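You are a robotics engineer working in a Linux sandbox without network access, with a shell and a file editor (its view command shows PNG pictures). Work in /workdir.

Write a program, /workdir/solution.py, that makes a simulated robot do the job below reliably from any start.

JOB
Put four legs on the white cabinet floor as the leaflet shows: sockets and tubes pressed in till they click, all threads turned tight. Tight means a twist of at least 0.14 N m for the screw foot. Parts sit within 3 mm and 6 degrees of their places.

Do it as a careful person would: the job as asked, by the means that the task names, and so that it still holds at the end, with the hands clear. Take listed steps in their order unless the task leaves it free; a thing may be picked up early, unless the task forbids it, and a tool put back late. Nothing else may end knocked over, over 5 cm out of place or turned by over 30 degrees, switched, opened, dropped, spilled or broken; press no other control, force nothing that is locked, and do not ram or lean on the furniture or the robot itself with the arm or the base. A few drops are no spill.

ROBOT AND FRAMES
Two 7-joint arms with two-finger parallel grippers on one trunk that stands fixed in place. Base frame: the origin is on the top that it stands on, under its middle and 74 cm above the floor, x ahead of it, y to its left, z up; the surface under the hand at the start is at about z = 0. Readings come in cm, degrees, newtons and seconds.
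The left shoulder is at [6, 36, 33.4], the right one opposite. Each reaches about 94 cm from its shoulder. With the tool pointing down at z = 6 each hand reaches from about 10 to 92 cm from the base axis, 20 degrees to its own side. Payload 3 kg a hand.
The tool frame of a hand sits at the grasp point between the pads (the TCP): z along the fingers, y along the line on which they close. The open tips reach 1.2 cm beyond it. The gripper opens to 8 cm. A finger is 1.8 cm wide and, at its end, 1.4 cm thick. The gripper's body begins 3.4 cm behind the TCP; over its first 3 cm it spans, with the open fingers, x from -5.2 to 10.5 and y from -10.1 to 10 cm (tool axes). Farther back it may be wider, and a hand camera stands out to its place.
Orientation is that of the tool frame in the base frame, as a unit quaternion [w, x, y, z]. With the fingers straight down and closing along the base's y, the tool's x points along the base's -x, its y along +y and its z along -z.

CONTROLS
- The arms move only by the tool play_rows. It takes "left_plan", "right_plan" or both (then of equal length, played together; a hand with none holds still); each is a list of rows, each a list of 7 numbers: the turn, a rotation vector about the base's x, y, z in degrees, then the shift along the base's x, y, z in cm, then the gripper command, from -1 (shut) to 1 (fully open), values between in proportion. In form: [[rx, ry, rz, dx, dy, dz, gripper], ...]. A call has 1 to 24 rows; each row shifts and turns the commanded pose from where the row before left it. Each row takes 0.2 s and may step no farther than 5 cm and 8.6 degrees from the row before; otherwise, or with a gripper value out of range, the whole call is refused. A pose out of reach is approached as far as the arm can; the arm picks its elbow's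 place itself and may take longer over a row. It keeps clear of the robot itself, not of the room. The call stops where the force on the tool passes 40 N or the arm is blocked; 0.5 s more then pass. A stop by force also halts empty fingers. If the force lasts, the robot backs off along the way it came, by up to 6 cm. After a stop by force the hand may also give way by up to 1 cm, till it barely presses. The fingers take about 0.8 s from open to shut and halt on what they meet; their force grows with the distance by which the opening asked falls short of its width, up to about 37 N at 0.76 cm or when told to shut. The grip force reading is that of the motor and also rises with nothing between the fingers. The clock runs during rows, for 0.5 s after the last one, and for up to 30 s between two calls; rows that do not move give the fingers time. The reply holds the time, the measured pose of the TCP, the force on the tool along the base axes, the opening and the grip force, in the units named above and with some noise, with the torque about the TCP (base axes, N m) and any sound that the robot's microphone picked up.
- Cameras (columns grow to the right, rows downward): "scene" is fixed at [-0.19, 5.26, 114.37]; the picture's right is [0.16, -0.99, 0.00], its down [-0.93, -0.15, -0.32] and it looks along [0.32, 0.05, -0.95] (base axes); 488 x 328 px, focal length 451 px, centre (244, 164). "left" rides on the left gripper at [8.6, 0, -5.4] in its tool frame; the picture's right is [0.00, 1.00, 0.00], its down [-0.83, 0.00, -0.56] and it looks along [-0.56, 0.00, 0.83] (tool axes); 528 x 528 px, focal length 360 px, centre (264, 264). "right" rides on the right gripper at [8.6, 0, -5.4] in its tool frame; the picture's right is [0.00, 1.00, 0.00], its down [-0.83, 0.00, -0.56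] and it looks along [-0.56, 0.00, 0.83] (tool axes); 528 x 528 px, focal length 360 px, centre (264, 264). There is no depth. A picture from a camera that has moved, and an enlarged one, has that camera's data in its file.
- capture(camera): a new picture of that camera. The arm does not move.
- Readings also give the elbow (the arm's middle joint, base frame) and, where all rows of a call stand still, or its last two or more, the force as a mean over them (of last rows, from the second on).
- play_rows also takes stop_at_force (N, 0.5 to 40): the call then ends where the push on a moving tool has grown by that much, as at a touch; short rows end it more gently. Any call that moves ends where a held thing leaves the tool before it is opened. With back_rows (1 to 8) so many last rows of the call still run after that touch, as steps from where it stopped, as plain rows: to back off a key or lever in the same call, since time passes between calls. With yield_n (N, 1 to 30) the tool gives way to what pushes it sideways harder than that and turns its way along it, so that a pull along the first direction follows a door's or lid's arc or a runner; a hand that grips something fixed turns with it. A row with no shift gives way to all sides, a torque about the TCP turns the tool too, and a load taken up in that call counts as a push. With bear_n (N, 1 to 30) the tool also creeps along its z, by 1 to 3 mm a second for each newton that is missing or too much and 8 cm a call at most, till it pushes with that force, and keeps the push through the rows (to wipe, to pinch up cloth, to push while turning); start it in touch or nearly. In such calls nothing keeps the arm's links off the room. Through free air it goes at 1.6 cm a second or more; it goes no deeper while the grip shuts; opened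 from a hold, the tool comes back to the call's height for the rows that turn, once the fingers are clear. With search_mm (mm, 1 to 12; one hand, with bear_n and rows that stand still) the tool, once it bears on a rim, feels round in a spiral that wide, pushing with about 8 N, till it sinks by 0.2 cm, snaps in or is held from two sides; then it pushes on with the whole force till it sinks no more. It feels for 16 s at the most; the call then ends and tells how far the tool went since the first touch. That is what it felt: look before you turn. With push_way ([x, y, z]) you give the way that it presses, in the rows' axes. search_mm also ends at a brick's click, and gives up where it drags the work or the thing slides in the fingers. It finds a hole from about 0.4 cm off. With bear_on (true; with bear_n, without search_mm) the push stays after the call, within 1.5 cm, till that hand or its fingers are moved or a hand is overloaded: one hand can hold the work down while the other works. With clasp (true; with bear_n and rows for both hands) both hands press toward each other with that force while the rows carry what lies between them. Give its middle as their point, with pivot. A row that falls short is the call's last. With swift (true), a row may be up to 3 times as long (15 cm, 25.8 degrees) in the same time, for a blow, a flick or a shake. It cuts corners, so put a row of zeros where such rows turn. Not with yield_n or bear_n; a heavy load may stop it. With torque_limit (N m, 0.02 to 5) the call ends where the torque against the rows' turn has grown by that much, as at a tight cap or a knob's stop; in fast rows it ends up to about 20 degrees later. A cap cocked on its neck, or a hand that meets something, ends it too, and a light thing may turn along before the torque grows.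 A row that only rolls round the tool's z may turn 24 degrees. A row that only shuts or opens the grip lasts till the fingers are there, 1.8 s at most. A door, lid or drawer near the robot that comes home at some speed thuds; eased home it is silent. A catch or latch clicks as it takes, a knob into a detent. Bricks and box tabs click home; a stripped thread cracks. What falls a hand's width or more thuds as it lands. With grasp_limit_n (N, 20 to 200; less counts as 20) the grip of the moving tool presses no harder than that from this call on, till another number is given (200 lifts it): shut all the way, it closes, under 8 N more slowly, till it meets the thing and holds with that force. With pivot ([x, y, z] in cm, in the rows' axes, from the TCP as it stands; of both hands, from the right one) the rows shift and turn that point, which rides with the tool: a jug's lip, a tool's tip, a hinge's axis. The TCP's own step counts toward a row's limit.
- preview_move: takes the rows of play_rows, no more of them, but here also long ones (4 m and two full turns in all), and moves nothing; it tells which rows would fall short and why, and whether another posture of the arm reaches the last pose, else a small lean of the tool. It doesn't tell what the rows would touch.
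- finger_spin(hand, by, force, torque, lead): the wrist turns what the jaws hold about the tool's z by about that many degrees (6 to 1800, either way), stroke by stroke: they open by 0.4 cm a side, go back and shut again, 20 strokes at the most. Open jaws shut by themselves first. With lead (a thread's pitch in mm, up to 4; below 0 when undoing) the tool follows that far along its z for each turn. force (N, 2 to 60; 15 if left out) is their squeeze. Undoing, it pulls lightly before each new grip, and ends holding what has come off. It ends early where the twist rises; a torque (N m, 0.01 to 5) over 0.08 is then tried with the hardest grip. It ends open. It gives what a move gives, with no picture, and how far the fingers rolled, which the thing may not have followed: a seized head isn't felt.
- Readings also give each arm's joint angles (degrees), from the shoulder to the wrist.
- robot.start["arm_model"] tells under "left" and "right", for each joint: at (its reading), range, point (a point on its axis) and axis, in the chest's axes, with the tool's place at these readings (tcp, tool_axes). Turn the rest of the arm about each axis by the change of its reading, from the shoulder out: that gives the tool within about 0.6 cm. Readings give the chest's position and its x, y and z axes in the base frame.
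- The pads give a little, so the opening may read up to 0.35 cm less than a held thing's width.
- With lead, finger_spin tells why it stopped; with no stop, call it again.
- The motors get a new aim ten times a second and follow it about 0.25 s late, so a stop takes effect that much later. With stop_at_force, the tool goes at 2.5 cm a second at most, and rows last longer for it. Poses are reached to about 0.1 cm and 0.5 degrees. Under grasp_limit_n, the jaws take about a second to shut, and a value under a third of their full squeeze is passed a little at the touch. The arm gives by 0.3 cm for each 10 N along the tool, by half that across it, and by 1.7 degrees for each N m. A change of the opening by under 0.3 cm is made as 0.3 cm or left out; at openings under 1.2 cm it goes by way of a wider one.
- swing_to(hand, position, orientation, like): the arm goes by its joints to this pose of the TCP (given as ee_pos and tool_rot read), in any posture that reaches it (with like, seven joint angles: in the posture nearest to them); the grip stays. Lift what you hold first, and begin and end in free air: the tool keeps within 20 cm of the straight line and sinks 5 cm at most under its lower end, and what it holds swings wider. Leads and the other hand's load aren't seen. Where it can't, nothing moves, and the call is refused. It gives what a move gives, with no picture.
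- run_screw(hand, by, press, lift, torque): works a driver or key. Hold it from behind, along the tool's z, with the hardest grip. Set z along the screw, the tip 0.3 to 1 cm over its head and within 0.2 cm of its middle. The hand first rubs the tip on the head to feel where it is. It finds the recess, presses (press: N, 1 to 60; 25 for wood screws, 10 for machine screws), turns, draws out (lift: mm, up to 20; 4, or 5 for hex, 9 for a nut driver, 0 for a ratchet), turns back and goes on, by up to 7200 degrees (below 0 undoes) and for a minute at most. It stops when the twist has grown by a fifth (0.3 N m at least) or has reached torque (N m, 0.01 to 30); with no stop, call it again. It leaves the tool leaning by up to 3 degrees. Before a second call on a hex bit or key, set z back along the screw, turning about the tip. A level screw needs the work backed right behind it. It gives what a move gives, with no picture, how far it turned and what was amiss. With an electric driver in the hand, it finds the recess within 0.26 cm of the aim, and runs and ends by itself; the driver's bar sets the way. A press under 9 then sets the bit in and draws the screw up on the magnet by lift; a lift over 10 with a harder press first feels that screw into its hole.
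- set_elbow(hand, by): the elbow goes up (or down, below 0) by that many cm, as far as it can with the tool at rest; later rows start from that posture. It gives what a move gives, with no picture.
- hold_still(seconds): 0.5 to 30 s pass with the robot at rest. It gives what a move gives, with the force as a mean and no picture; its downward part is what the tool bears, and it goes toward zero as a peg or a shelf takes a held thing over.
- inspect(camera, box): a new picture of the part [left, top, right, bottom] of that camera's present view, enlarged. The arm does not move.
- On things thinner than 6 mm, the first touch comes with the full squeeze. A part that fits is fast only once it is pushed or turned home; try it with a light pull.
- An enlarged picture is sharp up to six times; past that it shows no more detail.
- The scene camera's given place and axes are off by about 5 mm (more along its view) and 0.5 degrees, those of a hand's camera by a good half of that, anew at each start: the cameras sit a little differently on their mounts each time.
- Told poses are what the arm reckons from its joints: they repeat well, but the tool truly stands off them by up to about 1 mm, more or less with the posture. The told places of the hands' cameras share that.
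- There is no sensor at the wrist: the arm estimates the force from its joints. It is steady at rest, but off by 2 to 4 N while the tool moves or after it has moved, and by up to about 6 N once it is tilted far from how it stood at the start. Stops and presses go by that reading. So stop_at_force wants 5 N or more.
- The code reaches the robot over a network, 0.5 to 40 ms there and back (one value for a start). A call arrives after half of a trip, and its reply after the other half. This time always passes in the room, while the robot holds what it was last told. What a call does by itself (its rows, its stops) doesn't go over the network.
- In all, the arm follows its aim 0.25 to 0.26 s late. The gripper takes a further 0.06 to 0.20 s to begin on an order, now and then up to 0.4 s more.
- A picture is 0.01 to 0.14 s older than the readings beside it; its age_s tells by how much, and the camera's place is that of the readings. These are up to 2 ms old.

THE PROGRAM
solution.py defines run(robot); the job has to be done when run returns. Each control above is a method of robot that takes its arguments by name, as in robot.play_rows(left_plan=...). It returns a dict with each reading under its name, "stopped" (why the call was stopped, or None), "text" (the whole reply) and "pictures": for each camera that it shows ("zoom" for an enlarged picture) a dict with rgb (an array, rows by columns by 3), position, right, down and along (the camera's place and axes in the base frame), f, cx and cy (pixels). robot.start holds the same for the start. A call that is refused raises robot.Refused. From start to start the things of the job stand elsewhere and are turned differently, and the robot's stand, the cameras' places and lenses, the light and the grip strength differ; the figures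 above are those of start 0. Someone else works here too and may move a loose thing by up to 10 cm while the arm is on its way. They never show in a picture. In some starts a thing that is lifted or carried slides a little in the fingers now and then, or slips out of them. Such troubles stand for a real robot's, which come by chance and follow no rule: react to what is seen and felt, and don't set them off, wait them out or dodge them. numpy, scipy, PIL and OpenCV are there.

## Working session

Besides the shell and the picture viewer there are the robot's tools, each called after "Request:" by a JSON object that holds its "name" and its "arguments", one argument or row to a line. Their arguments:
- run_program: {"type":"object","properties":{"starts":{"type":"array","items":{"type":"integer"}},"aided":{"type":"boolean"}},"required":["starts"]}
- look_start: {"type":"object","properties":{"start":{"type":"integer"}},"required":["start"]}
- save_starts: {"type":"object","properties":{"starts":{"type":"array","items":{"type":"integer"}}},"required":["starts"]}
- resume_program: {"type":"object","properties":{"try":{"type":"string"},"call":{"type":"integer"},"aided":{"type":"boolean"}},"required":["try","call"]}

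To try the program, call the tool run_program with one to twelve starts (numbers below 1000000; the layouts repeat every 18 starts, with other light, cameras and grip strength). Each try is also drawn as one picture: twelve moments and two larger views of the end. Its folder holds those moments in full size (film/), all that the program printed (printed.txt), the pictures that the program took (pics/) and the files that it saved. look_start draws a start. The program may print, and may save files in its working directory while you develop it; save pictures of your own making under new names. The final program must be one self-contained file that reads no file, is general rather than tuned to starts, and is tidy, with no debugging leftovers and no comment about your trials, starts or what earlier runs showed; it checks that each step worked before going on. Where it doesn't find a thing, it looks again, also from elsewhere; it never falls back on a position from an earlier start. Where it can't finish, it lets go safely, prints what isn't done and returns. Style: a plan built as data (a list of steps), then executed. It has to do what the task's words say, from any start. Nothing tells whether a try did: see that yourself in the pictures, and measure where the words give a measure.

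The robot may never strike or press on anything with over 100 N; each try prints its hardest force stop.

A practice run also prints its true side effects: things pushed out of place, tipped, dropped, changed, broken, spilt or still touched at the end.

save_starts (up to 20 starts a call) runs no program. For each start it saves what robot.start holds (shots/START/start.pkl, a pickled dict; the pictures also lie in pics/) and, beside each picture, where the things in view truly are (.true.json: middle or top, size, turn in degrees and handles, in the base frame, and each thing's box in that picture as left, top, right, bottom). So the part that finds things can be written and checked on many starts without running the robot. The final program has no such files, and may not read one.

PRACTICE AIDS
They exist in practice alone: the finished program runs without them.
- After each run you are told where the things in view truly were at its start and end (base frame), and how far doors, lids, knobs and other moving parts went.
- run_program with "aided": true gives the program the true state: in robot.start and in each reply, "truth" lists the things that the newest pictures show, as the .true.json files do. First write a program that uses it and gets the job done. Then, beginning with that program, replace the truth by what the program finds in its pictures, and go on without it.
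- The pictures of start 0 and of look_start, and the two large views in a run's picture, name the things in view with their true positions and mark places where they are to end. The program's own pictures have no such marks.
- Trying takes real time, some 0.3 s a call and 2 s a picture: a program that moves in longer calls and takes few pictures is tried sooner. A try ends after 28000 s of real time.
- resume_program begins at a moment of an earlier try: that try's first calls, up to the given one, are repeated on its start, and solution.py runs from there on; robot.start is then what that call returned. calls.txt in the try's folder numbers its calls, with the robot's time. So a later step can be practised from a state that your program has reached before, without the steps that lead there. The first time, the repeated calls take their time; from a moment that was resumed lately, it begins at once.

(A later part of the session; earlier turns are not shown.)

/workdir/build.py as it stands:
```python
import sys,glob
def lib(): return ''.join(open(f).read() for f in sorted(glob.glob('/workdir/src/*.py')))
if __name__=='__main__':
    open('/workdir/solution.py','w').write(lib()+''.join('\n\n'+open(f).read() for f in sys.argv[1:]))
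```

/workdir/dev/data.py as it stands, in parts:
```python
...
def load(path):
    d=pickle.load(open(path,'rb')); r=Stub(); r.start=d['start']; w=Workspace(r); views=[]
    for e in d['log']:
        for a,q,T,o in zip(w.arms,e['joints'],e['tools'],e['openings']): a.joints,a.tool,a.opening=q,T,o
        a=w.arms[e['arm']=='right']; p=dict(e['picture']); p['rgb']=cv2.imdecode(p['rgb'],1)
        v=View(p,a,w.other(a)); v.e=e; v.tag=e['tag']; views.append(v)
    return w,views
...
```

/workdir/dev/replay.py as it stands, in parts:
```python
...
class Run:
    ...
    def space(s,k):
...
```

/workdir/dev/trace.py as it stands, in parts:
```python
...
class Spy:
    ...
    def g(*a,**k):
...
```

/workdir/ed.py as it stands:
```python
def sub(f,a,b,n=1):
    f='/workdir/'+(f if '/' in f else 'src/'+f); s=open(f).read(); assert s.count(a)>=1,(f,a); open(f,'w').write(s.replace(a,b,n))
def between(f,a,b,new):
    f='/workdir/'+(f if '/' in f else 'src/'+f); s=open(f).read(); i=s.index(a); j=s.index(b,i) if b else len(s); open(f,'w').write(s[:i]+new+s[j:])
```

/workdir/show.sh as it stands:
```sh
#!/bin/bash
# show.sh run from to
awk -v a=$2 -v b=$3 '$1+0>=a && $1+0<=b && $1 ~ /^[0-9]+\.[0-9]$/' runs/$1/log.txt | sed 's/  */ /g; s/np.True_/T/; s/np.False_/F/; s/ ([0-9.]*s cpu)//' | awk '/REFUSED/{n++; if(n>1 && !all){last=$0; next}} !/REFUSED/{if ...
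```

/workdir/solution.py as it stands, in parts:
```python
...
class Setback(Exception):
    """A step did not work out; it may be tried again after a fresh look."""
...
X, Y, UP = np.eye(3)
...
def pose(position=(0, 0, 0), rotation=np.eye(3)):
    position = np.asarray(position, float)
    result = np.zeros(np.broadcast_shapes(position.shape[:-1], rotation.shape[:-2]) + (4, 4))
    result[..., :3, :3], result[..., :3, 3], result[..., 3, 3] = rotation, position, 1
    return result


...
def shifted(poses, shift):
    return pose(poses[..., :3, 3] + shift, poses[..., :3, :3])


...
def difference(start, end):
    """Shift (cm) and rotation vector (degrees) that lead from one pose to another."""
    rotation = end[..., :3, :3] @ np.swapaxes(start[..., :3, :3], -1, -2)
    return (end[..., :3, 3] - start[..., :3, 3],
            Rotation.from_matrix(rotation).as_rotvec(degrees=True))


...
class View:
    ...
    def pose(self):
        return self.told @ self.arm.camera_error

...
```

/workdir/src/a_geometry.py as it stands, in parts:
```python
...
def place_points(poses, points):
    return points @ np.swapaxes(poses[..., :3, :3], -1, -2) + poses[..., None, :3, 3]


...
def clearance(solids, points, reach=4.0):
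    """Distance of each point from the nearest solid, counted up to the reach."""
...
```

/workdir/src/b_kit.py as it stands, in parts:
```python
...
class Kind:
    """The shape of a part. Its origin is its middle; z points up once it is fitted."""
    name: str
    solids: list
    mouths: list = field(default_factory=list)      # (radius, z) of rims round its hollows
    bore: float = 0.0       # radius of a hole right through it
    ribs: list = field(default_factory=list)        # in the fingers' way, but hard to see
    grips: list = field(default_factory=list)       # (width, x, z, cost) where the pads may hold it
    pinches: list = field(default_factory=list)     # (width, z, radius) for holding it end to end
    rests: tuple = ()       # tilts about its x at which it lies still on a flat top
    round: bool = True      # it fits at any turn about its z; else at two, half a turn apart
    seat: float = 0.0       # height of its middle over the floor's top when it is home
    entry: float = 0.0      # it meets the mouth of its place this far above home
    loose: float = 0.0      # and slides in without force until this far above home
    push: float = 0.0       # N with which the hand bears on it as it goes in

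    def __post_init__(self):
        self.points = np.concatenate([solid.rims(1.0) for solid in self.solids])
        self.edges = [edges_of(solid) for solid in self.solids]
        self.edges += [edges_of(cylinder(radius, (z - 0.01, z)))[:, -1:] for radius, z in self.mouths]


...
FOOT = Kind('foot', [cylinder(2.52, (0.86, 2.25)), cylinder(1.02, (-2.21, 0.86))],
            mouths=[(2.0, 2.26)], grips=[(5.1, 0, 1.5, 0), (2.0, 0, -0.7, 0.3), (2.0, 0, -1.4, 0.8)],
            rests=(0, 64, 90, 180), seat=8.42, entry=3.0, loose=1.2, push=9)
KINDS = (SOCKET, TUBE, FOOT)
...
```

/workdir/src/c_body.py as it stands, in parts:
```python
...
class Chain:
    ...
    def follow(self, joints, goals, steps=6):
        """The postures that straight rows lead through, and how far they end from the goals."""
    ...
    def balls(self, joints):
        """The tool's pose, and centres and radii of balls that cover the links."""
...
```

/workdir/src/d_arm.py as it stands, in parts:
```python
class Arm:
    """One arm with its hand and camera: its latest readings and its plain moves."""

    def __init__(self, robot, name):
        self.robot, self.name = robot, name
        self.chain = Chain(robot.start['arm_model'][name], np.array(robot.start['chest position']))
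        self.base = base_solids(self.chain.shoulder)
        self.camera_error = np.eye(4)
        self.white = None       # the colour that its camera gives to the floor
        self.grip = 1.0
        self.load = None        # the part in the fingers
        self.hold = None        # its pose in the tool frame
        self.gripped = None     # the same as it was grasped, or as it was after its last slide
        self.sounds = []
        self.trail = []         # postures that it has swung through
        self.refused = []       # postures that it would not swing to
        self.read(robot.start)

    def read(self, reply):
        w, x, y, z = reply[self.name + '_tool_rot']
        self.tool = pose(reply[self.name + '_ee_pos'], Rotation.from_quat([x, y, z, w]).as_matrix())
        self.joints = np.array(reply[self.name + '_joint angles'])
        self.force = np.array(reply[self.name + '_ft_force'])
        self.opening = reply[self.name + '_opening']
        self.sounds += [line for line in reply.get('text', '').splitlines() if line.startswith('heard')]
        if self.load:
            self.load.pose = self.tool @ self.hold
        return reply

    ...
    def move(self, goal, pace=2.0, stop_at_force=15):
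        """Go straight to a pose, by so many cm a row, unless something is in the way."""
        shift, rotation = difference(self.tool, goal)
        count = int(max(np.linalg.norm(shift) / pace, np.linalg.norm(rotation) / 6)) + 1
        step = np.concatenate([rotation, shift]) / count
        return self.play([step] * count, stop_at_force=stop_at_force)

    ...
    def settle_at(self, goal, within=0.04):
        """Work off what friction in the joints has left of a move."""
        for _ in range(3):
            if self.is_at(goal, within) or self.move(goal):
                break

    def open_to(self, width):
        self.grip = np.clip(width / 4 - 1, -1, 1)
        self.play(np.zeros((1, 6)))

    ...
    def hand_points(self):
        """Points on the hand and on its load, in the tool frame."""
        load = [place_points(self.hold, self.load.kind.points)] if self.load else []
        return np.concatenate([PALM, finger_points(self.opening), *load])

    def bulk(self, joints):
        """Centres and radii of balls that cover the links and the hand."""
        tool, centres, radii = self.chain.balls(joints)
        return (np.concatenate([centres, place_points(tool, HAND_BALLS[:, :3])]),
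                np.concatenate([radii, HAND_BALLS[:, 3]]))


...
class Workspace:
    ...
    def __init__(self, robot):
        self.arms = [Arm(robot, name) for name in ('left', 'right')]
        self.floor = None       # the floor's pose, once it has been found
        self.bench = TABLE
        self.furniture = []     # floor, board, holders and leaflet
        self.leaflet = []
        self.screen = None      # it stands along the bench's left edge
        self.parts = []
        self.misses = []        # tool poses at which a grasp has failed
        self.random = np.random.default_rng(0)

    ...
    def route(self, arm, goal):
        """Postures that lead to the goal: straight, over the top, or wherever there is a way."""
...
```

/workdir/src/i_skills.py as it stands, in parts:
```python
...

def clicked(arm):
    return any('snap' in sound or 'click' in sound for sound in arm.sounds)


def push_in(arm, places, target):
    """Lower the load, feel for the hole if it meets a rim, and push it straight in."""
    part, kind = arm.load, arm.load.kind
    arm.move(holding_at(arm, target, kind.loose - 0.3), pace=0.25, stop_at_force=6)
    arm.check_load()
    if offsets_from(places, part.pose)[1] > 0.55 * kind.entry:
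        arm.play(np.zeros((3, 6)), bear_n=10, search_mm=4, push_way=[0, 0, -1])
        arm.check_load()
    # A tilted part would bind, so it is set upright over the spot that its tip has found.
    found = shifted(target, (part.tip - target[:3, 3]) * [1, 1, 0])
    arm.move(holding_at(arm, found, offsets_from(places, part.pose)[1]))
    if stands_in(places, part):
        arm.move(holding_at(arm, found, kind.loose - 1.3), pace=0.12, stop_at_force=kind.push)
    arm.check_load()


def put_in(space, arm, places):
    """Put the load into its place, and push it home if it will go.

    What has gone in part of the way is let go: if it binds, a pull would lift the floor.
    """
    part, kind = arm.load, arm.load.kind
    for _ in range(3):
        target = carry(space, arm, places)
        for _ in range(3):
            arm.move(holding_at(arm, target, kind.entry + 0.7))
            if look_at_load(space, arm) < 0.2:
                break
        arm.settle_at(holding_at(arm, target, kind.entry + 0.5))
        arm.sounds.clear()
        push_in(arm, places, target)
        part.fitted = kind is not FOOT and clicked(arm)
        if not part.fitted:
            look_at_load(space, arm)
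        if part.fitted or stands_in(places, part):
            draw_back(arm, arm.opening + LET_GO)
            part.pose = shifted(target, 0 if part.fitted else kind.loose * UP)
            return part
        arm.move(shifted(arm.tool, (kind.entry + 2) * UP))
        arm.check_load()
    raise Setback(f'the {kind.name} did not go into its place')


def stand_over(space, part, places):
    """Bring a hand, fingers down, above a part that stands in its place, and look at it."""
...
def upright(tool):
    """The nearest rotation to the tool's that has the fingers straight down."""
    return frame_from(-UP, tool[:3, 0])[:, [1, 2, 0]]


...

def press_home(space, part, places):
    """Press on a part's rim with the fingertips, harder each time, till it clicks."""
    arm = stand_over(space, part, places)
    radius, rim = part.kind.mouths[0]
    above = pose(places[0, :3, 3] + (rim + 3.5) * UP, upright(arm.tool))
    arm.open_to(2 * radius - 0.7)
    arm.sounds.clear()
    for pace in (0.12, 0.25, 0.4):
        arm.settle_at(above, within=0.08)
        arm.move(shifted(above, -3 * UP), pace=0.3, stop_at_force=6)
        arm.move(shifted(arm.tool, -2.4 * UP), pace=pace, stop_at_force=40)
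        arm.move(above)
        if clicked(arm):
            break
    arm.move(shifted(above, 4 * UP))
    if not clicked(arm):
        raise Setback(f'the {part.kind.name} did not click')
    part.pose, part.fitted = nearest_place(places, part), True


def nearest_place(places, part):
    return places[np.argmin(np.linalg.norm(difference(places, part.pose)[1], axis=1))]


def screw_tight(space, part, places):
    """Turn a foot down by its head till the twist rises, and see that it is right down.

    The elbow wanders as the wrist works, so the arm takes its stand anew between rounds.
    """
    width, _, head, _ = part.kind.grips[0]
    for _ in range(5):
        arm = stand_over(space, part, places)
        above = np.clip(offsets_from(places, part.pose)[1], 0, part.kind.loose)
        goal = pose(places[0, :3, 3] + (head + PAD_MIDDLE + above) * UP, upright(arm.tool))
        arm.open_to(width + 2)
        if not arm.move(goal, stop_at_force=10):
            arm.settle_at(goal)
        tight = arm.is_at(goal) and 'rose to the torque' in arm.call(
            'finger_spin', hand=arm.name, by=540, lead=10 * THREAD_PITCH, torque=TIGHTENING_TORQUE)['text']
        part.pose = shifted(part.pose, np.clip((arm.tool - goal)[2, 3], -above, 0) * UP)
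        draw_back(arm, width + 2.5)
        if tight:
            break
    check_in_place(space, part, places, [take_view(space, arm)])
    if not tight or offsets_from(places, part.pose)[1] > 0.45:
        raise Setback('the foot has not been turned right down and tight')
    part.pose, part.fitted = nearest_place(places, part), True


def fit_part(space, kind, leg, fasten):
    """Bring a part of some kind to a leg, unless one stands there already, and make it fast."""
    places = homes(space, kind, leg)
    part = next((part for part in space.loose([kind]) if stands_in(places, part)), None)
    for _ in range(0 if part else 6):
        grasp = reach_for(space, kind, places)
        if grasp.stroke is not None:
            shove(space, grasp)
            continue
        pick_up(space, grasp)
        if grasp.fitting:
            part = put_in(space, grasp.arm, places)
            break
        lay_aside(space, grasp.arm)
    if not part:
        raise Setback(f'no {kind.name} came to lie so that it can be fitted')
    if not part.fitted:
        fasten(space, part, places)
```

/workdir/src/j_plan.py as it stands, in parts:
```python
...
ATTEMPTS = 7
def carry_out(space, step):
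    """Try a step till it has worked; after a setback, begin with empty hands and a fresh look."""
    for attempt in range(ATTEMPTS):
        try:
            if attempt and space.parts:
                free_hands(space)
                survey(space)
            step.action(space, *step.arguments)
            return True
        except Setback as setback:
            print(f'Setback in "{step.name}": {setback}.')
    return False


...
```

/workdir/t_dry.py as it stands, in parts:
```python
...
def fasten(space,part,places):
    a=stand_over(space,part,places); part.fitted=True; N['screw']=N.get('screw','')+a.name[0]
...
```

```bash
cd /workdir && grep -l "heard: pop" runs/032*/log.txt; f=$(grep -l "heard: pop" runs/032*/log.txt | cut -d/ -f2); ./show.sh $f 455 510 230; echo; for f in runs/032*/log.txt; do grep -B5 -A12 "press_home" $f | grep -v "recognise\|next_grasp\|pick_up\|shut\|fit_part\|put_in" | sed 's/  */ /g; s/ ([0-9.]*s cpu)//' | cut -c1-200; done
```

```text
runs/032_start135/log.txt
 456.3 . play_r [6] [26.32 13.29 10.86] F [-1.8 -1.8 0.2] o3.26 ['stopped in row 7 (right hand): felt']
 471.7 . play_r [10, 4] [26.37 13.43 9.65] F [-0.6 -0.5 0.3] o3.26 ['the right went: [0.04, 0.14, -1.19]', 'stopped in row 3 (right hand): it sank and bears again, or is held fro']
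 475.1 . play_r [30] [26.27 13.45 9.69] F [-0.8 -1.7 3.1] o3.26 ['heard: pop', 'stopped in row 10 (right hand): felt']
 476.1 look_at_load -> v56 moved 0.16 hold [-0.99 0. 0.48] axis [ 0.97 -0. -0.24] q0.69 err [0.02 0.04 0.1 ] tilt 1.1/3
 476.1 let go tube [26.22 13.64 8.6 ] t1 q0.79 tool [26.27 13.44 9.68]
 481.1 put_in -> (False, 'tube [26.25 13.51 8.42] t0 q0.79')
 481.1 press_home 
 493.2 check_in_place -> ([57], 'tube [26.27 13.53 8.39] t0 q1.00', array([0.02, 0.09, 0.12]), 'err [-0.03 0.03 -0.01] tilt 0.1/0')
 498.7 . play_r [6] [26.29 13.52 13.83] F [-0.7 2.2 3.3] o1.44 ['stopped in row 10 (left hand): felt']
 501.9 . play_r [40] [26.3 13.44 13.7 ] F [0.3 0. 1.7] o1.44 ['heard: snap, snap', 'stopped in row 13 (left hand): the force on the tool passed its limit ']
 505.4 fit_part ======== tube [ -7.5 -11.5 0. ] call 320
 505.4 next_grasp -> right tube [42.32 33.4 3.24] t91 q0.78 fit c7.6 w3.4 z2.0 s0.0 p90 slant1 o4.4

 444.3 . play_r [10, 4] [41.11 13.34 11.69] F [-0.5 -1.5 0.8] o3.33 ['the left went: [-0.07, 0.01, -0.58]', 'stopped in row 3 (left hand): it sank and bears again, or is held from']
 449.8 . play_r [30] [41.06 13.05 10.65] F [-0.2 -2.2 1.5] o3.33 ['stopped in row 20 (left hand): felt']
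 450.8 look_at_load -> v53 moved 0.14 hold [-0.37 0. 2.19] axis [ 0.25 0. -0.97] q0.89 err [ 0.01 -0.11 -0.05] tilt 0.4/3
 450.8 let go tube [41.11 13.29 8.45] t0 q0.71 tool [41.05 13.1 10.66]
 455.8 press_home 
 459.4 check_in_place -> ([54], 'tube [41.26 13.54 8.4 ] t1 q0.98', array([0.01, 0.1 , 0.51]), 'err [0.06 0.04 0. ] tilt 0.5/0')
 464.8 . play_r [6] [41.26 13.52 13.75] F [-1. -1.1 1.1] o1.50 ['stopped in row 9 (left hand): felt']
 468.5 . play_r [40] [41.3 13.5 13.63] F [-0.8 0. 1.5] o1.50 ['heard: snap', 'stopped in row 16 (left hand): the force on the tool passed its limit ']
 511.8 look_at_load -> v58 moved 0.14 hold [-1.01 0. 0.93] axis [ 0.97 -0. -0.26] q0.82 err [ 0.09 -0. 0.01] tilt 0.1/0
 514.8 look_at_load -> v59 moved 0.02 hold [-1.03 0. 0.93] axis [ 0.97 -0. -0.26] q0.82 err [ 0.08 -0.05 -0.02] tilt 0.0/0
 381.7 . play_r [10, 4] [40.93 13.55 7.76] F [-0.3 -2.7 0.7] o3.28 ['the right went: [-0.02, 0.03, -1.27]', 'stopped in row 3 (right hand): it sank and bears again, or is held fro']
 385.1 . play_r [30] [40.9 13.54 7.77] F [-1.2 -3.4 2.4] o3.28 ['stopped in row 11 (right hand): felt']
 386.2 look_at_load -> v49 moved 0.02 hold [ 0.99 0. -0.22] axis [ 0.87 0. -0.49] q0.85 err [ 0.08 0.02 -0.16] tilt 0.5/0
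 386.2 let go tube [41.18 13.62 8.74] t1 q0.75 tool [40.9 13.54 7.77]
 391.2 press_home 
 400.8 check_in_place -> ([50], 'tube [41.17 13.63 8.28] t0 q1.00', array([ 0.04, -0.02, 0.48]), 'err [-0.03 0.03 -0.12] tilt 0.5/0')
 406.1 . play_r [6] [41.24 13.59 13.77] F [ 0.5 -0.1 1.5] o1.45 ['stopped in row 9 (left hand): felt']
 409.8 . play_r [40] [41.3 13.57 13.67] F [ 0.4 -0.1 0.9] o1.45 ['heard: snap', 'stopped in row 16 (left hand): the force on the tool passed its limit ']
 452.1 look_at_load -> v54 moved 0.05 hold [-0.95 0. 0.59] axis [ 0.97 0. -0.26] q0.86 err [0.06 0.02 0.04] tilt 0.2/0
 455.1 look_at_load -> v55 moved 0.03 hold [-0.93 0. 0.6 ] axis [ 0.97 0. -0.26] q0.87 err [0.02 0.03 0.04] tilt 0.2/0
 326.7 . play_r [6] [41.34 -9.23 11.72] F [ 0.7 -0.4 -0.7] o3.31 ['stopped in row 12 (left hand): felt']
 330.0 . play_r [30] [41.37 -9.22 11.71] F [-0.3 -0.3 -1.5] o3.31 ['stopped in row 10 (left hand): felt']
 331.1 look_at_load -> v44 moved 0.02 hold [2.71 0. 1.88] axis [-0.87 0. -0.5 ] q0.95 err [0.02 0.05 0.04] tilt 0.1/1
 331.1 let go tube [41.32 -9.45 8.44] t0 q0.79 tool [41.39 -9.19 11.73]
 335.5 press_home 
 345.9 check_in_place -> ([45], 'tube [41.28 -9.44 8.47] t0 q0.92', array([0.04, 0.17, 0.09]), 'err [0.08 0.06 0.07] tilt 0.1/0')
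 351.2 . play_r [6] [41.27 -9.44 13.77] F [-0.4 -1.7 2.5] o1.44 ['stopped in row 9 (right hand): felt']
 354.9 . play_r [40] [41.29 -9.42 13.66] F [ 1.7 -0.5 2.8] o1.44 ['heard: snap', 'stopped in row 16 (right hand): the force on the tool passed its limit']
 392.3 look_at_load -> v49 moved 0.12 hold [0.78 0. 0.95] axis [-0.7 -0. -0.71] q0.78 err [ 0.02 -0. 0.1 ] tilt 0.4/0
 396.1 look_at_load -> v50 moved 0.03 hold [0.76 0. 0.94] axis [-0.7 -0. -0.71] q0.77 err [ 0.09 -0.04 0.1 ] tilt 0.1/1
--
 471.7 . play_r [10, 4] [26.37 13.43 9.65] F [-0.6 -0.5 0.3] o3.26 ['the right went: [0.04, 0.14, -1.19]', 'stopped in row 3 (right hand): it sank and bears again, or is held fro']
 475.1 . play_r [30] [26.27 13.45 9.69] F [-0.8 -1.7 3.1] o3.26 ['heard: pop', 'stopped in row 10 (right hand): felt']
 476.1 look_at_load -> v56 moved 0.16 hold [-0.99 0. 0.48] axis [ 0.97 -0. -0.24] q0.69 err [0.02 0.04 0.1 ] tilt 1.1/3
 476.1 let go tube [26.22 13.64 8.6 ] t1 q0.79 tool [26.27 13.44 9.68]
 481.1 press_home 
 493.2 check_in_place -> ([57], 'tube [26.27 13.53 8.39] t0 q1.00', array([0.02, 0.09, 0.12]), 'err [-0.03 0.03 -0.01] tilt 0.1/0')
 498.7 . play_r [6] [26.29 13.52 13.83] F [-0.7 2.2 3.3] o1.44 ['stopped in row 10 (left hand): felt']
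 501.9 . play_r [40] [26.3 13.44 13.7 ] F [0.3 0. 1.7] o1.44 ['heard: snap, snap', 'stopped in row 13 (left hand): the force on the tool passed its limit ']
 546.4 look_at_load -> v61 moved 0.09 hold [-2.08 0. 0.32] axis [ 1. -0. 0.] q0.97 err [-0.06 -0.06 0.07] tilt 0.3/1
 549.1 look_at_load -> v62 moved 0.06 hold [-2.04 0. 0.29] axis [ 1. -0. -0.] q0.96 err [ 0.05 -0.12 0.09] tilt 0.2/1
 124.0 . play_r [10, 4] [41.18 -9.42 5.51] F [ 2.5 -3.6 1.9] o3.90 ['the right went: [-0.09, -0.01, 0.02]', 'stopped in row 3 (right hand): it sank and bears again, or is held fro']
 127.5 . play_r [30] [41.25 -9.44 5.5 ] F [ 1.2 -1.1 1.4] o3.90 ['stopped in row 11 (right hand): felt']
 128.5 look_at_load -> v24 moved 0.01 hold [-0.02 0. 1.08] axis [ 0. -0. -1.] q0.97 err [ 0.07 -0.04 -0.08] tilt 0.1/0
 128.5 let go socket [41.27 -9.44 4.42] t0 q0.93 tool [41.25 -9.44 5.5 ]
 133.0 press_home 
 135.8 check_in_place -> ([25], 'socket [41.24 -9.33 4.58] t0 q0.98', array([0.07, 0.21, 0.49]), 'err [0.04 0.17 0.08] tilt 0.5/0')
 141.3 . play_r [6] [41.3 -9.35 7.79] F [-0.2 -1. 1.5] o2.29 ['stopped in row 10 (right hand): felt']
 144.6 . play_r [40] [41.29 -9.34 7.66] F [ 2.3 -2.3 3.2] o2.29 ['heard: snap', 'stopped in row 14 (right hand): the force on the tool passed its limit']
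 177.2 look_at_load -> v29 moved 0.05 hold [-0.38 0. 1.63] axis [ 0.26 0. -0.96] q0.96 err [ 0.02 0.03 -0.03] tilt 0.5/1
 180.2 look_at_load -> v30 moved 0.01 hold [-0.38 0. 1.63] axis [ 0.26 0. -0.96] q0.99 err [ 0.02 0.01 -0.02] tilt 0.4/1
 323.7 . play_r [6] [41.17 0.48 10.77] F [1.4 0.4 1.4] o3.33 ['stopped in row 12 (left hand): felt']
 327.4 . play_r [30] [41.15 0.5 10.75] F [0.4 1.9 4.2] o3.33 ['stopped in row 12 (left hand): felt']
 328.5 look_at_load -> v44 moved 0.01 hold [0.01 0. 2.3 ] axis [ 0. -0. -1.] q0.83 err [0.04 0.04 0.06] tilt 0.3/0
 328.5 let go tube [41.14 0.54 8.46] t0 q0.91 tool [41.13 0.52 10.76]
 333.1 press_home 
 336.3 check_in_place -> ([45], 'tube [41.12 0.56 8.38] t0 q1.00', array([0.04, 0.08, 0.42]), 'err [-0.08 0.06 -0.02] tilt 0.4/0')
 341.8 . play_r [6] [41.13 0.49 13.78] F [0.8 0.9 1.7] o1.50 ['stopped in row 10 (left hand): felt']
 345.9 . play_r [40] [41.17 0.36 13.65] F [-0.1 -0.4 2.4] o1.50 ['heard: snap', 'stopped in row 18 (left hand): the force on the tool passed its limit ']
 382.2 look_at_load -> v49 moved 0.03 hold [-0.51 0. 2.24] axis [ 0.26 -0. -0.97] q0.90 err [-0.09 -0.01 0.05] tilt 0.2/1
 385.1 look_at_load -> v50 moved 0.01 hold [-0.5 0. 2.26] axis [ 0.26 0. -0.97] q0.89 err [-0.03 0.04 0.02] tilt 0.2/1
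```

```bash
cd /workdir && python - <<'E'
from ed import *
sub('d_arm.py',"def __init__(self, robot, name):\n        self.robot, self.name = robot, name","def __init__(self, robot, name, sounds):\n        self.robot, self.name, self.sounds = robot, name, sounds")
sub('d_arm.py',"        self.sounds = []\n","")
sub('d_arm.py',"""        self.sounds += [line for line in reply.get('text', '').splitlines() if line.startswith('heard')]
""","""        lines = reply.get('text', '').splitlines()
        self.sounds.extend(line for line in lines if line.startswith('heard'))
""")
sub('d_arm.py',"""        self.arms = [Arm(robot, name) for name in ('left', 'right')]
""","""        self.sounds = []        # what has been heard during the present step
        self.arms = [Arm(robot, name, self.sounds) for name in ('left', 'right')]
""")
between('i_skills.py',"def clicked(arm):","def push_in(",'''def clicks(space):
    """How many more joints have clicked home than popped open during the present step."""
    heard = ' '.join(space.sounds)
    return heard.count('snap') + heard.count('click') - heard.count('pop')


''')
sub('i_skills.py',"kind.loose - 1.3)","kind.loose - 1.7)")
sub('i_skills.py',"""        arm.sounds.clear()
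        push_in(arm, places, target)
        part.fitted = kind is not FOOT and clicked(arm)
""","""        push_in(arm, places, target)
        part.fitted = kind.snaps and clicks(space) > 0
""")
between('i_skills.py',"def press_home(","def screw_tight(",'''def press_home(space, part, places):
    """Press on a part's rim with the fingertips, harder each time, till the leg has clicked."""
    arm = stand_over(space, part, places)
    radius, rim = part.kind.mouths[0]
    above = pose(places[0, :3, 3] + (rim + 3.5) * UP, upright(arm.tool))
    arm.open_to(2 * radius - 0.7)
    for pace in (0.12, 0.25, 0.4):
        arm.settle_at(above, within=0.08)
        arm.move(shifted(above, -3 * UP), pace=0.3, stop_at_force=6)
        arm.move(shifted(arm.tool, -2.4 * UP), pace=pace, stop_at_force=40)
        arm.move(above)
        if home := clicks(space) >= int(part.kind.snaps):
            break
    arm.move(shifted(above, 4 * UP))
    if not home:
        raise Setback(f'the press on the {part.kind.name} brought no click')


''')
sub('i_skills.py',"""        raise Setback('the foot has not been turned right down and tight')
    part.pose, part.fitted = nearest_place(places, part), True
""","""        raise Setback('the foot has not been turned right down and tight')
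    if clicks(space) < 0:
        press_home(space, part, places)
""")
sub('i_skills.py',"""        fasten(space, part, places)
""","""        fasten(space, part, places)
        turned = np.linalg.norm(difference(places, part.pose)[1], axis=1)
        part.pose, part.fitted = places[np.argmin(turned)], True
""")
sub('b_kit.py',"""    seat: float = 0.0 ""","""    snaps: bool = True      # it clicks as it goes home
    seat: float = 0.0 """)
sub('b_kit.py',"rests=(0, 64, 90, 180), seat","rests=(0, 64, 90, 180), snaps=False, seat")
sub('j_plan.py',"""    for attempt in range(ATTEMPTS):
""","""    space.sounds.clear()
    for attempt in range(ATTEMPTS):
""")
E
grep -oh "heard: [a-z ,]*" runs/*/log.txt runs/*/printed.txt | sort | uniq -c
python - <<'E'
import pickle,glob,numpy as np
for f in sorted(glob.glob('/workdir/runs/0[23][1247]_*/trace.pkl')):
    d=pickle.load(open(f,'rb')); seen={}
    for k,v in enumerate(d['views']):
        for t in v['truth']:
            if t['name'].split()[-1] not in('socket','tube','foot'):
                c=np.array(t['centre']); s=seen.setdefault(t['name'],c)
                if np.abs(c-s).max()>0.25: print(f.split('/')[-2],k,v['t'],t['name'],s,c); seen[t['name']]=c
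E
python build.py; awk 'length>100' solution.py | wc -l
```

```text
      1 heard: pop
    332 heard: snap
      1 heard: snap, snap
027_start16 97 740.5 leg leaflet [65.4 10.5 13.3] [65.7  8.2 13.3]
027_start2 56 498.6 cabinet floor [28.7  2.   2.4] [28.6  2.2  3.1]
027_start2 59 515.9 cabinet floor [28.6  2.2  3.1] [28.9  3.2  3.1]
027_start2 117 982.4 cabinet floor [28.9  3.2  3.1] [29.   2.9  3.1]
027_start2 186 1486.0 cabinet floor [29.   2.9  3.1] [28.7  2.4  3. ]
027_start2 187 1490.9 cabinet floor [28.7  2.4  3. ] [28.2  3.6  6. ]
027_start2 188 1499.5 cabinet floor [28.2  3.6  6. ] [32.   4.5  3.1]
031_start120 61 549.8 cabinet floor [33.7 12.   2.4] [33.  12.   4.9]
031_start120 62 553.0 cabinet floor [33.  12.   4.9] [33.2 12.2  3.1]
031_start120 63 574.0 cabinet floor [33.2 12.2  3.1] [32.9 12.3  3.1]
031_start120 114 965.0 cabinet floor [32.9 12.3  3.1] [33.3 12.2  3.1]
031_start120 130 1331.8 cabinet floor [33.3 12.2  3.1] [33.  12.2  3.1]
031_start120 143 1472.8 cabinet floor [33.  12.2  3.1] [32.2 12.3  3.1]
031_start120 255 2246.8 cabinet floor [32.2 12.3  3.1] [32.4 12.6  3.1]
032_start136 111 779.2 leg leaflet [63.7 -0.4 13.3] [63.1  0.8 13.3]
61
```

```bash
cd /workdir; ./show.sh 032_start136 670 830 210; sed -n '/^ *7[0-9][0-9]\.[0-9] *note_parts/,+6p' runs/032_start136/log.txt | head -8; grep -n "clicks\|sounds" src/*.py
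```

```text
 673.9 SETBACK in recognise : a foot no longer lies where it was seen view 91 call 444
 673.9 survey 
 713.1 note_parts -> views [92, 93, 94, 95, 96, 97, 98, 99, 100, 101, 102, 103]
 713.1 fit_part ======== tube [ -7.5 -11.5 0. ] call 481
 713.1 next_grasp -> right tube [ 44.47 -26.91 3.23] t92 q0.67 ASIDE c7.9 w3.0 z-3.2 s0.0 p-90 slant2 o4.0
 725.9 recognise -> (T, [104, 105], 'tube [ 44.47 -26.94 3.17] t90 q0.66', 'err [ 0.07 0.16 -0.03] tilt 89.7/90', 'last 0.59')
 732.3 recognise -> (T, [104, 105, 106], 'tube [ 44.5 -26.94 3.22] t91 q0.68', 'err [0.1 0.16 0.02] tilt 90.8/90', 'last 0.70')
 732.3 pick_up right tube [ 44.5 -26.94 3.22] t91 q0.68 ASIDE c8.0 w3.0 z-3.2 s0.0 p-90 slant1 o4.0
 740.0 shut o2.82
 743.4 pick_up -> o2.82
 743.4 lay_aside 
 746.8 look_at_load -> v107 moved 0.06 hold [-3.24 0. 0.31] axis [-1. -0. -0.] q0.91 err [0.1 0.11 0.06] tilt 90.0/89
 751.8 . play_r [5] [ 56.77 -39.99 2.09] F [ 1.1 -2. 2.4] o2.82 ['stopped in row 9 (right hand): felt']
 751.8 let go tube [ 60.01 -39.98 1.77] t90 q0.68 tool [ 56.77 -39.99 2.09]
 756.1 lay_aside ->
 756.1 next_grasp -> right tube [ 60.01 -39.99 1.77] t90 q0.68 fit c3.7 w3.4 z2.0 s-0.0 p60 slant30 o5.6
 762.0 recognise -> (F, [108, 109], 'tube [ 60.02 -40.71 1.76] t91 q0.62', 'err [0.12 0.09 0.06] tilt 91.4/90', 'last 0.77')
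 767.2 recognise -> (T, [108, 109, 110], 'tube [ 60.07 -40.7 1.76] t91 q0.65', 'err [0.17 0.1 0.06] tilt 91.3/90', 'last 0.81')
 767.2 pick_up right tube [ 60.07 -40.7 1.76] t91 q0.65 fit c3.9 w3.4 z3.1 s0.0 p-60 slant31 o5.6
 774.3 shut o3.27
 776.5 . play_r [20] [ 63.33 -40.8 6.7 ] F [ 0.4 -2.2 0.9] o0.00 ['stopped in row 3 (right hand): the held thing left the tool']
 776.5 SETBACK in pick_up : the tube slipped out of the fingers view 110 call 520
 776.5 survey 
 812.3 note_parts -> views [111, 112, 113, 114, 115, 116, 117, 118, 119, 120, 121, 122]
 812.3 fit_part ======== tube [ -7.5 -11.5 0. ] call 557
 812.3 next_grasp -> right tube [ 59.72 -54.14 2.06] t91 q0.65 fit c4.0 w3.4 z2.0 s-0.0 p60 slant31 o5.6
 826.5 recognise -> (F, [123, 124], 'tube [ 59.77 -54.48 1.7 ] t91 q0.53', 'err [0.07 0.12 0. ] tilt 90.6/90', 'last 0.47')
 713.1   note_parts -> views [92, 93, 94, 95, 96, 97, 98, 99, 100, 101, 102, 103]
            foot [46.7  41.02  3.86] t7 q0.71
            foot [46.66 31.75  3.83] t7 q0.69
            tube [ 44.47 -26.91   3.23] t92 q0.67
            foot [ 42.03 -40.58   2.52] t89 q0.63
            foot [ 46.41 -19.04   3.81] t6 q0.52 (5.5s cpu)
 713.1  fit_part ======== tube [ -7.5 -11.5   0. ] call 481
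src/b_kit.py:22:    snaps: bool = True      # it clicks as it goes home
src/d_arm.py:6:    def __init__(self, robot, name, sounds):
src/d_arm.py:7:        self.robot, self.name, self.sounds = robot, name, sounds
src/d_arm.py:27:        self.sounds.extend(line for line in lines if line.startswith('heard'))
src/d_arm.py:134:        self.sounds = []        # what has been heard during the present step
src/d_arm.py:135:        self.arms = [Arm(robot, name, self.sounds) for name in ('left', 'right')]
src/i_skills.py:153:def clicks(space):
src/i_skills.py:155:    heard = ' '.join(space.sounds)
src/i_skills.py:189:        part.fitted = kind.snaps and clicks(space) > 0
src/i_skills.py:239:        if home := clicks(space) >= int(part.kind.snaps):
src/i_skills.py:268:    if clicks(space) < 0:
src/j_plan.py:61:    space.sounds.clear()
```

```bash
cd /workdir && export OMP_NUM_THREADS=1 && cat > t.py <<'E'
exec(open('dev/replay.py').read())
for name,lo,hi in (('032_start136',85,116),('027_start16',80,100)):
    r=Run(name); print(name)
    for k in range(lo,hi):
        v=r.views[k]; L=[(t['centre'],t.get('turn',t.get('yaw'))) for t in v['truth'] if 'leaflet' in t['name']]
        w=r.space(k); a=w.arms[v['arm']=='right']; c,rad=a.bulk(a.joints)
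        print(k,v['t'],v['by'],v['arm'],a.tool[:3,3].round(),'links gap %.1f hand gap %.1f'%((clearance(w.leaflet,c,30)-rad).min(),clearance(w.leaflet,place_points(a.tool,a.hand_points()),30).min()),L,[t['centre'] for t in v['truth'] if t['name'].endswith('tube') and t['centre'][2]<8 and t['centre'][0]>50])
    print([ (s.low.round(1),s.high.round(1)) for s in w.leaflet[2:]], [t for t in r.views[1]['truth'] if 'leaflet' in t['name']])
E
python t.py | cut -c1-220
```

```text
032_start136
85 618.7 look_closely left [33. 49. 16.] links gap 23.7 hand gap 29.0 [] []
86 621.9 look_closely left [35. 36. 13.] links gap 4.8 hand gap 17.6 [] []
87 626.7 reach_for left [32. 49.  9.] links gap 23.7 hand gap 28.8 [] []
88 646.3 look_at_load left [27. 13. 17.] links gap 14.2 hand gap 20.3 [([63.7, -0.4, 13.3], -90.0)] []
89 649.4 look_at_load left [26. 13. 14.] links gap 13.3 hand gap 19.3 [([63.7, -0.4, 13.3], -90.0)] []
90 671.0 look_closely left [ 51. -25.  17.] links gap 3.5 hand gap 4.4 [([63.7, -0.4, 13.3], -90.0)] []
91 673.9 look_closely left [ 40. -28.  18.] links gap 15.4 hand gap 15.4 [([63.7, -0.4, 13.3], -90.0)] []
92 677.7 view_from left [48. 13. 40.] links gap 19.0 hand gap 19.6 [([63.7, -0.4, 13.3], -90.0)] []
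93 681.6 view_from left [48. 32. 41.] links gap 18.2 hand gap 17.6 [] []
94 683.9 view_from left [55. 38. 40.] links gap 17.2 hand gap 17.6 [] []
95 686.7 view_from left [36. 25. 34.] links gap 19.3 hand gap 19.4 [([63.7, -0.4, 13.3], -90.0)] []
96 689.3 view_from left [28. 31. 39.] links gap 23.7 hand gap 30.0 [] []
97 692.0 view_from left [28. 11. 41.] links gap 23.7 hand gap 30.0 [] []
98 698.3 view_from right [ 57. -12.  42.] links gap 14.5 hand gap 15.3 [([63.7, -0.4, 13.3], -90.0)] []
99 701.6 view_from right [ 55. -28.  44.] links gap 16.0 hand gap 17.1 [] []
100 703.9 view_from right [ 63. -37.  40.] links gap 15.9 hand gap 17.1 [] []
101 707.8 view_from right [ 40. -25.  39.] links gap 20.3 hand gap 21.2 [] []
102 710.3 view_from right [ 26. -26.  41.] links gap 23.7 hand gap 30.0 [] []
103 713.1 view_from right [27. -4. 43.] links gap 23.7 hand gap 30.0 [] []
104 722.8 look_closely right [ 46. -22.  18.] links gap 6.7 hand gap 7.8 [([63.7, -0.4, 13.3], -90.0)] []
105 725.9 look_closely right [ 44. -35.  16.] links gap 16.3 hand gap 17.2 [([63.7, -0.4, 13.3], -90.0)] []
106 732.3 reach_for right [ 42. -25.  10.] links gap 9.7 hand gap 9.7 [([63.7, -0.4, 13.3], -90.0)] []
107 746.8 look_at_load right [ 57. -40.   8.] links gap 5.6 hand gap 8.5 [([63.7, -0.4, 13.3], -90.0)] [[60.0, -40.1, 7.3]]
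108 758.9 look_closely right [ 54. -42.  16.] links gap 12.2 hand gap 12.6 [([63.7, -0.4, 13.3], -90.0)] [[59.9, -40.8, 1.7]]
109 762.0 look_closely right [ 64. -41.  16.] links gap 5.7 hand gap 11.9 [([63.7, -0.4, 13.3], -90.0)] [[59.9, -40.8, 1.7]]
110 767.2 reach_for right [ 67. -41.   8.] links gap 6.4 hand gap 9.2 [([63.7, -0.4, 13.3], -90.0)] [[59.9, -40.8, 1.7]]
111 779.2 view_from right [54. -9. 40.] links gap 14.5 hand gap 15.4 [([63.1, 0.8, 13.3], -92.0)] [[59.7, -54.6, 1.7]]
112 781.8 view_from right [ 54. -27.  41.] links gap 14.1 hand gap 14.5 [([63.1, 0.8, 13.3], -92.0)] [[59.7, -54.6, 1.7]]
113 784.3 view_from right [ 61. -36.  43.] links gap 18.0 hand gap 18.1 [] [[59.7, -54.6, 1.7]]
114 787.5 view_from right [ 35. -23.  37.] links gap 23.7 hand gap 24.8 [] [[59.7, -54.6, 1.7]]
115 789.8 view_from right [ 28. -28.  38.] links gap 23.7 hand gap 30.0 [] [[59.7, -54.6, 1.7]]
[(array([ 54.3, -21.6,  -0.1]), array([74.2, 20.7,  0.2]))] [{'name': 'leg leaflet', 'centre': [63.7, -0.4, 13.3], 'size': [42.0, 19.3, 26.5], 'yaw': -90.0, 'tilt': 0, 'foot_top_z': [0.0, 26.5]}]
027_start16
80 644.9 look_closely left [53. 47. 15.] links gap 10.3 hand gap 10.2 [([65.4, 10.5, 13.3], -91.0)] [[60.4, 43.9, 1.7]]
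81 650.7 reach_for left [60. 43.  9.] links gap 5.0 hand gap 6.2 [([65.4, 10.5, 13.3], -91.0)] [[60.4, 43.9, 1.7]]
82 666.8 view_from left [50. 22. 41.] links gap 17.9 hand gap 18.6 [([65.4, 10.5, 13.3], -91.0)] [[60.4, 43.9, 1.7]]
83 669.5 view_from left [48. 41. 42.] links gap 19.3 hand gap 18.6 [] [[60.4, 43.9, 1.7]]
84 672.4 view_from left [37. 37. 36.] links gap 22.1 hand gap 23.3 [] [[60.4, 43.9, 1.7]]
85 674.9 view_from left [26. 40. 44.] links gap 23.7 hand gap 30.0 [] [[60.4, 43.9, 1.7]]
86 677.9 view_from left [25. 21. 43.] links gap 23.7 hand gap 30.0 [] [[60.4, 43.9, 1.7]]
87 683.1 view_from right [55. -1. 42.] links gap 16.0 hand gap 16.9 [([65.4, 10.5, 13.3], -91.0)] [[60.4, 43.9, 1.7]]
88 685.7 view_from right [ 57. -19.  44.] links gap 16.7 hand gap 17.3 [] [[60.4, 43.9, 1.7]]
89 688.9 view_from right [ 37. -10.  35.] links gap 19.2 hand gap 19.4 [([65.4, 10.5, 13.3], -91.0)] [[60.4, 43.9, 1.7]]
90 691.9 view_from right [ 26. -16.  39.] links gap 23.7 hand gap 30.0 [] [[60.4, 43.9, 1.7]]
91 694.8 view_from right [27.  0. 43.] links gap 23.7 hand gap 30.0 [] [[60.4, 43.9, 1.7]]
92 706.1 look_closely left [58. 46. 17.] links gap 7.0 hand gap 6.8 [([65.4, 10.5, 13.3], -91.0)] [[60.4, 43.9, 1.7]]
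93 709.9 look_closely left [68. 43. 15.] links gap 5.0 hand gap 5.2 [([65.4, 10.5, 13.3], -91.0)] [[60.4, 43.9, 1.7]]
94 715.1 reach_for left [60. 45.  9.] links gap 4.0 hand gap 4.6 [([65.4, 10.5, 13.3], -91.0)] [[60.4, 43.9, 1.7]]
95 723.5 reach_for left [60. 48.  8.] links gap 13.9 hand gap 14.5 [([65.4, 10.5, 13.3], -91.0)] [[60.4, 43.9, 1.7]]
96 728.6 reach_for left [60. 45.  9.] links gap 7.0 hand gap 8.2 [([65.4, 10.5, 13.3], -91.0)] [[60.4, 43.9, 1.7]]
97 740.5 view_from left [50. 16. 43.] links gap 18.3 hand gap 19.4 [([65.7, 8.2, 13.3], -94.0)] [[65.0, 44.1, 1.7]]
98 743.4 view_from left [52. 41. 40.] links gap 16.4 hand gap 16.9 [] [[65.0, 44.1, 1.7]]
99 745.8 view_from left [36. 38. 37.] links gap 23.7 hand gap 25.3 [] [[65.0, 44.1, 1.7]]
[(array([ 55.1, -10.8,  -0.1]), array([75.7, 31.7,  0.2]))] [{'name': 'leg leaflet', 'centre': [65.4, 10.5, 13.3], 'size': [42.0, 19.3, 26.5], 'yaw': -91.0, 'tilt': 0, 'foot_top_z': [0.0, 26.5]}]
```

```bash
cd /workdir && export OMP_NUM_THREADS=1 && ./show.sh 027_start16 728 741 200 && cat > t.py <<'E'
exec(open('dev/replay.py').read())
for name,k,end in (('032_start136',110,(63.33,-40.8,6.7)),('027_start16',96,None)):
    r=Run(name); w=r.space(k); a=w.arms[r.views[k]['arm']=='right']; w2=r.space(k+1); b=w2.arms[r.views[k]['arm']=='right']
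    print(name,a.joints,b.joints,a.tool[:3,2],a.tool[:3,0])
    goal=pose(end,a.tool[:3,:3]) if end else a.tool
    q=a.chain.follow(a.joints[None],goal[None])[0][0,-1]
    for qq in np.linspace(q,b.joints,17):
        tool,c,rad=a.chain.balls(qq); g=clearance(w.leaflet,c,30)-rad; h=clearance(w.leaflet,place_points(tool,a.hand_points()),30)
        print(qq.round(),tool[:3,3].round(),'ball',g.argmin(),g.min().round(1),'hand',h.min().round(1),a.hand_points()[h.argmin()].round())
    a.joints=q; a.tool=goal; print(w.route(a,b.joints))
E
python t.py | cut -c1-220
```

```text
 728.6 recognise -> (T, [94, 95, 96], 'tube [60.39 43.95 1.67] t90 q0.71', 'err [-0.01 0.05 -0.03] tilt 90.1/90', 'last 0.85')
 728.6 pick_up left tube [60.39 43.95 1.67] t90 q0.71 ASIDE c4.7 w3.4 z-1.0 s0.0 p-90 slant0 o5.6
 735.1 shut o3.27
 737.5 . play_r [20] [60.35 44.92 7.01] F [ 0.5 0.4 -1.3] o0.00 ['stopped in row 3 (left hand): the held thing left the tool']
 737.5 SETBACK in pick_up : the tube slipped out of the fingers view 96 call 486
 737.5 survey 
032_start136 [ 11.2  51.3 -20.5  79.5  12.8  83.4 -10.9] [ 26.3  17.6  -0.6  82.7   8.9 107.1  20.9] [-0.52  0.01 -0.85] [-0.85  0.01  0.52]
[ 13.  46. -21.  91.  13.  77. -12.] [ 63. -41.   7.] ball 25 5.0 hand 9.2 [  2.  10. -11.]
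[ 14.  45. -20.  91.  12.  79. -10.] [ 64. -38.   9.] ball 28 4.3 hand 6.8 [-2. 10. -5.]
[ 15.  43. -19.  90.  12.  81.  -8.] [ 64. -36.  10.] ball 28 3.8 hand 4.4 [-2. 10. -5.]
[ 16.  41. -17.  90.  12.  83.  -6.] [ 64. -34.  12.] ball 28 4.2 hand 2.0 [-2. 10. -3.]
[ 16.  39. -16.  89.  12.  85.  -4.] [ 64. -31.  14.] ball 38 3.9 hand 0.1 [-2. 10. -3.]
[ 17.  37. -15.  88.  11.  86.  -1.] [ 64. -29.  16.] ball 38 4.0 hand 0.3 [ 2.  8. -5.]
[ 18.  36. -13.  88.  11.  88.   1.] [ 64. -27.  18.] ball 32 4.2 hand -0.1 [ 2.  6. -5.]
[ 19.  34. -12.  87.  11.  90.   3.] [ 64. -25.  21.] ball 32 3.8 hand -0.1 [ 2.  6. -3.]
[ 20.  32. -11.  87.  11.  92.   5.] [ 63. -23.  23.] ball 32 4.4 hand -0.1 [0. 4. 1.]
[ 21.  30. -10.  86.  11.  94.   7.] [ 62. -20.  25.] ball 32 5.8 hand -0.1 [-1.  6. -1.]
[21. 28. -8. 86. 10. 96.  9.] [ 62. -19.  27.] ball 32 7.5 hand 1.6 [-1. -4. -1.]
[22. 27. -7. 85. 10. 98. 11.] [ 61. -17.  29.] ball 32 9.4 hand 3.1 [-1. -5.  1.]
[ 23.  25.  -6.  85.  10. 100.  13.] [ 60. -15.  31.] ball 32 11.4 hand 5.2 [-1. -5.  1.]
[ 24.  23.  -4.  84.  10. 101.  15.] [ 58. -13.  34.] ball 32 13.5 hand 7.7 [-1. -5.  1.]
[ 25.  21.  -3.  84.   9. 103.  17.] [ 57. -12.  36.] ball 32 15.7 hand 10.2 [-1. -5.  1.]
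[ 25.  19.  -2.  83.   9. 105.  19.] [ 56. -10.  38.] ball 32 18.0 hand 12.8 [-1. -5.  1.]
[ 26.  18.  -1.  83.   9. 107.  21.] [54. -9. 40.] ball 32 20.4 hand 15.4 [-5. -2. -4.]
[[ 14.98  28.74 -25.04  79.68   6.79 105.12  -9.93]
 [ 26.3   17.6   -0.6   82.7    8.9  107.1   20.9 ]]
027_start16 [-25.4  24.6  15.2 126.5 -12.   30.3 -91. ] [-15.  -16.2  48.2 120.  -28.1  77.9 -75.4] [ 0. -0. -1.] [-0.  1. -0.]
[-25.  25.  15. 127. -12.  30. -91.] [60. 45.  9.] ball 32 9.1 hand 8.2 [-5.  0. -4.]
[-25.  22.  17. 126. -13.  33. -90.] [61. 43. 11.] ball 32 6.9 hand 5.9 [-5.  2. -6.]
[-24.  19.  19. 126. -14.  36. -89.] [62. 41. 14.] ball 32 4.8 hand 3.7 [-5.  2. -4.]
[-23.  17.  21. 125. -15.  39. -88.] [62. 39. 16.] ball 32 3.2 hand 1.6 [-5.  2. -4.]
[-23.  14.  23. 125. -16.  42. -87.] [62. 37. 19.] ball 32 2.7 hand 1.5 [-4.  2. -4.]
[-22.  12.  25. 124. -17.  45. -86.] [62. 35. 21.] ball 32 3.7 hand -0.0 [-2.  6. -3.]
[-21.   9.  28. 124. -18.  48. -85.] [62. 33. 23.] ball 32 5.7 hand 0.0 [-1.  6. -1.]
[-21.   7.  30. 124. -19.  51. -84.] [61. 31. 25.] ball 32 7.9 hand -0.1 [0. 5. 0.]
[-20.   4.  32. 123. -20.  54. -83.] [60. 29. 28.] ball 32 10.1 hand 0.0 [1. 5. 1.]
[-20.   2.  34. 123. -21.  57. -82.] [60. 27. 30.] ball 32 12.3 hand 2.1 [-1.  5.  1.]
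[-19.  -1.  36. 122. -22.  60. -81.] [59. 25. 32.] ball 32 14.5 hand 4.4 [-1.  5.  1.]
[-18.  -3.  38. 122. -23.  63. -80.] [58. 24. 34.] ball 38 16.6 hand 6.7 [-1.  5.  1.]
[-18.  -6.  40. 122. -24.  66. -79.] [56. 22. 36.] ball 38 18.5 hand 9.0 [-1.  5.  1.]
[-17.  -9.  42. 121. -25.  69. -78.] [55. 20. 38.] ball 38 20.5 hand 11.4 [-1.  5.  1.]
[-16. -11.  44. 121. -26.  72. -77.] [54. 19. 40.] ball 38 22.4 hand 13.7 [-1.  5.  1.]
[-16. -14.  46. 120. -27.  75. -76.] [52. 18. 42.] ball 8 23.7 hand 16.1 [-1.  5.  1.]
[-15. -16.  48. 120. -28.  78. -75.] [50. 16. 43.] ball 8 23.7 hand 18.5 [-1.  5.  1.]
[[-28.61   8.3   19.54 124.62  -3.53  47.63 -96.72]
 [-15.   -16.2   48.2  120.   -28.1   77.9  -75.4 ]]
```

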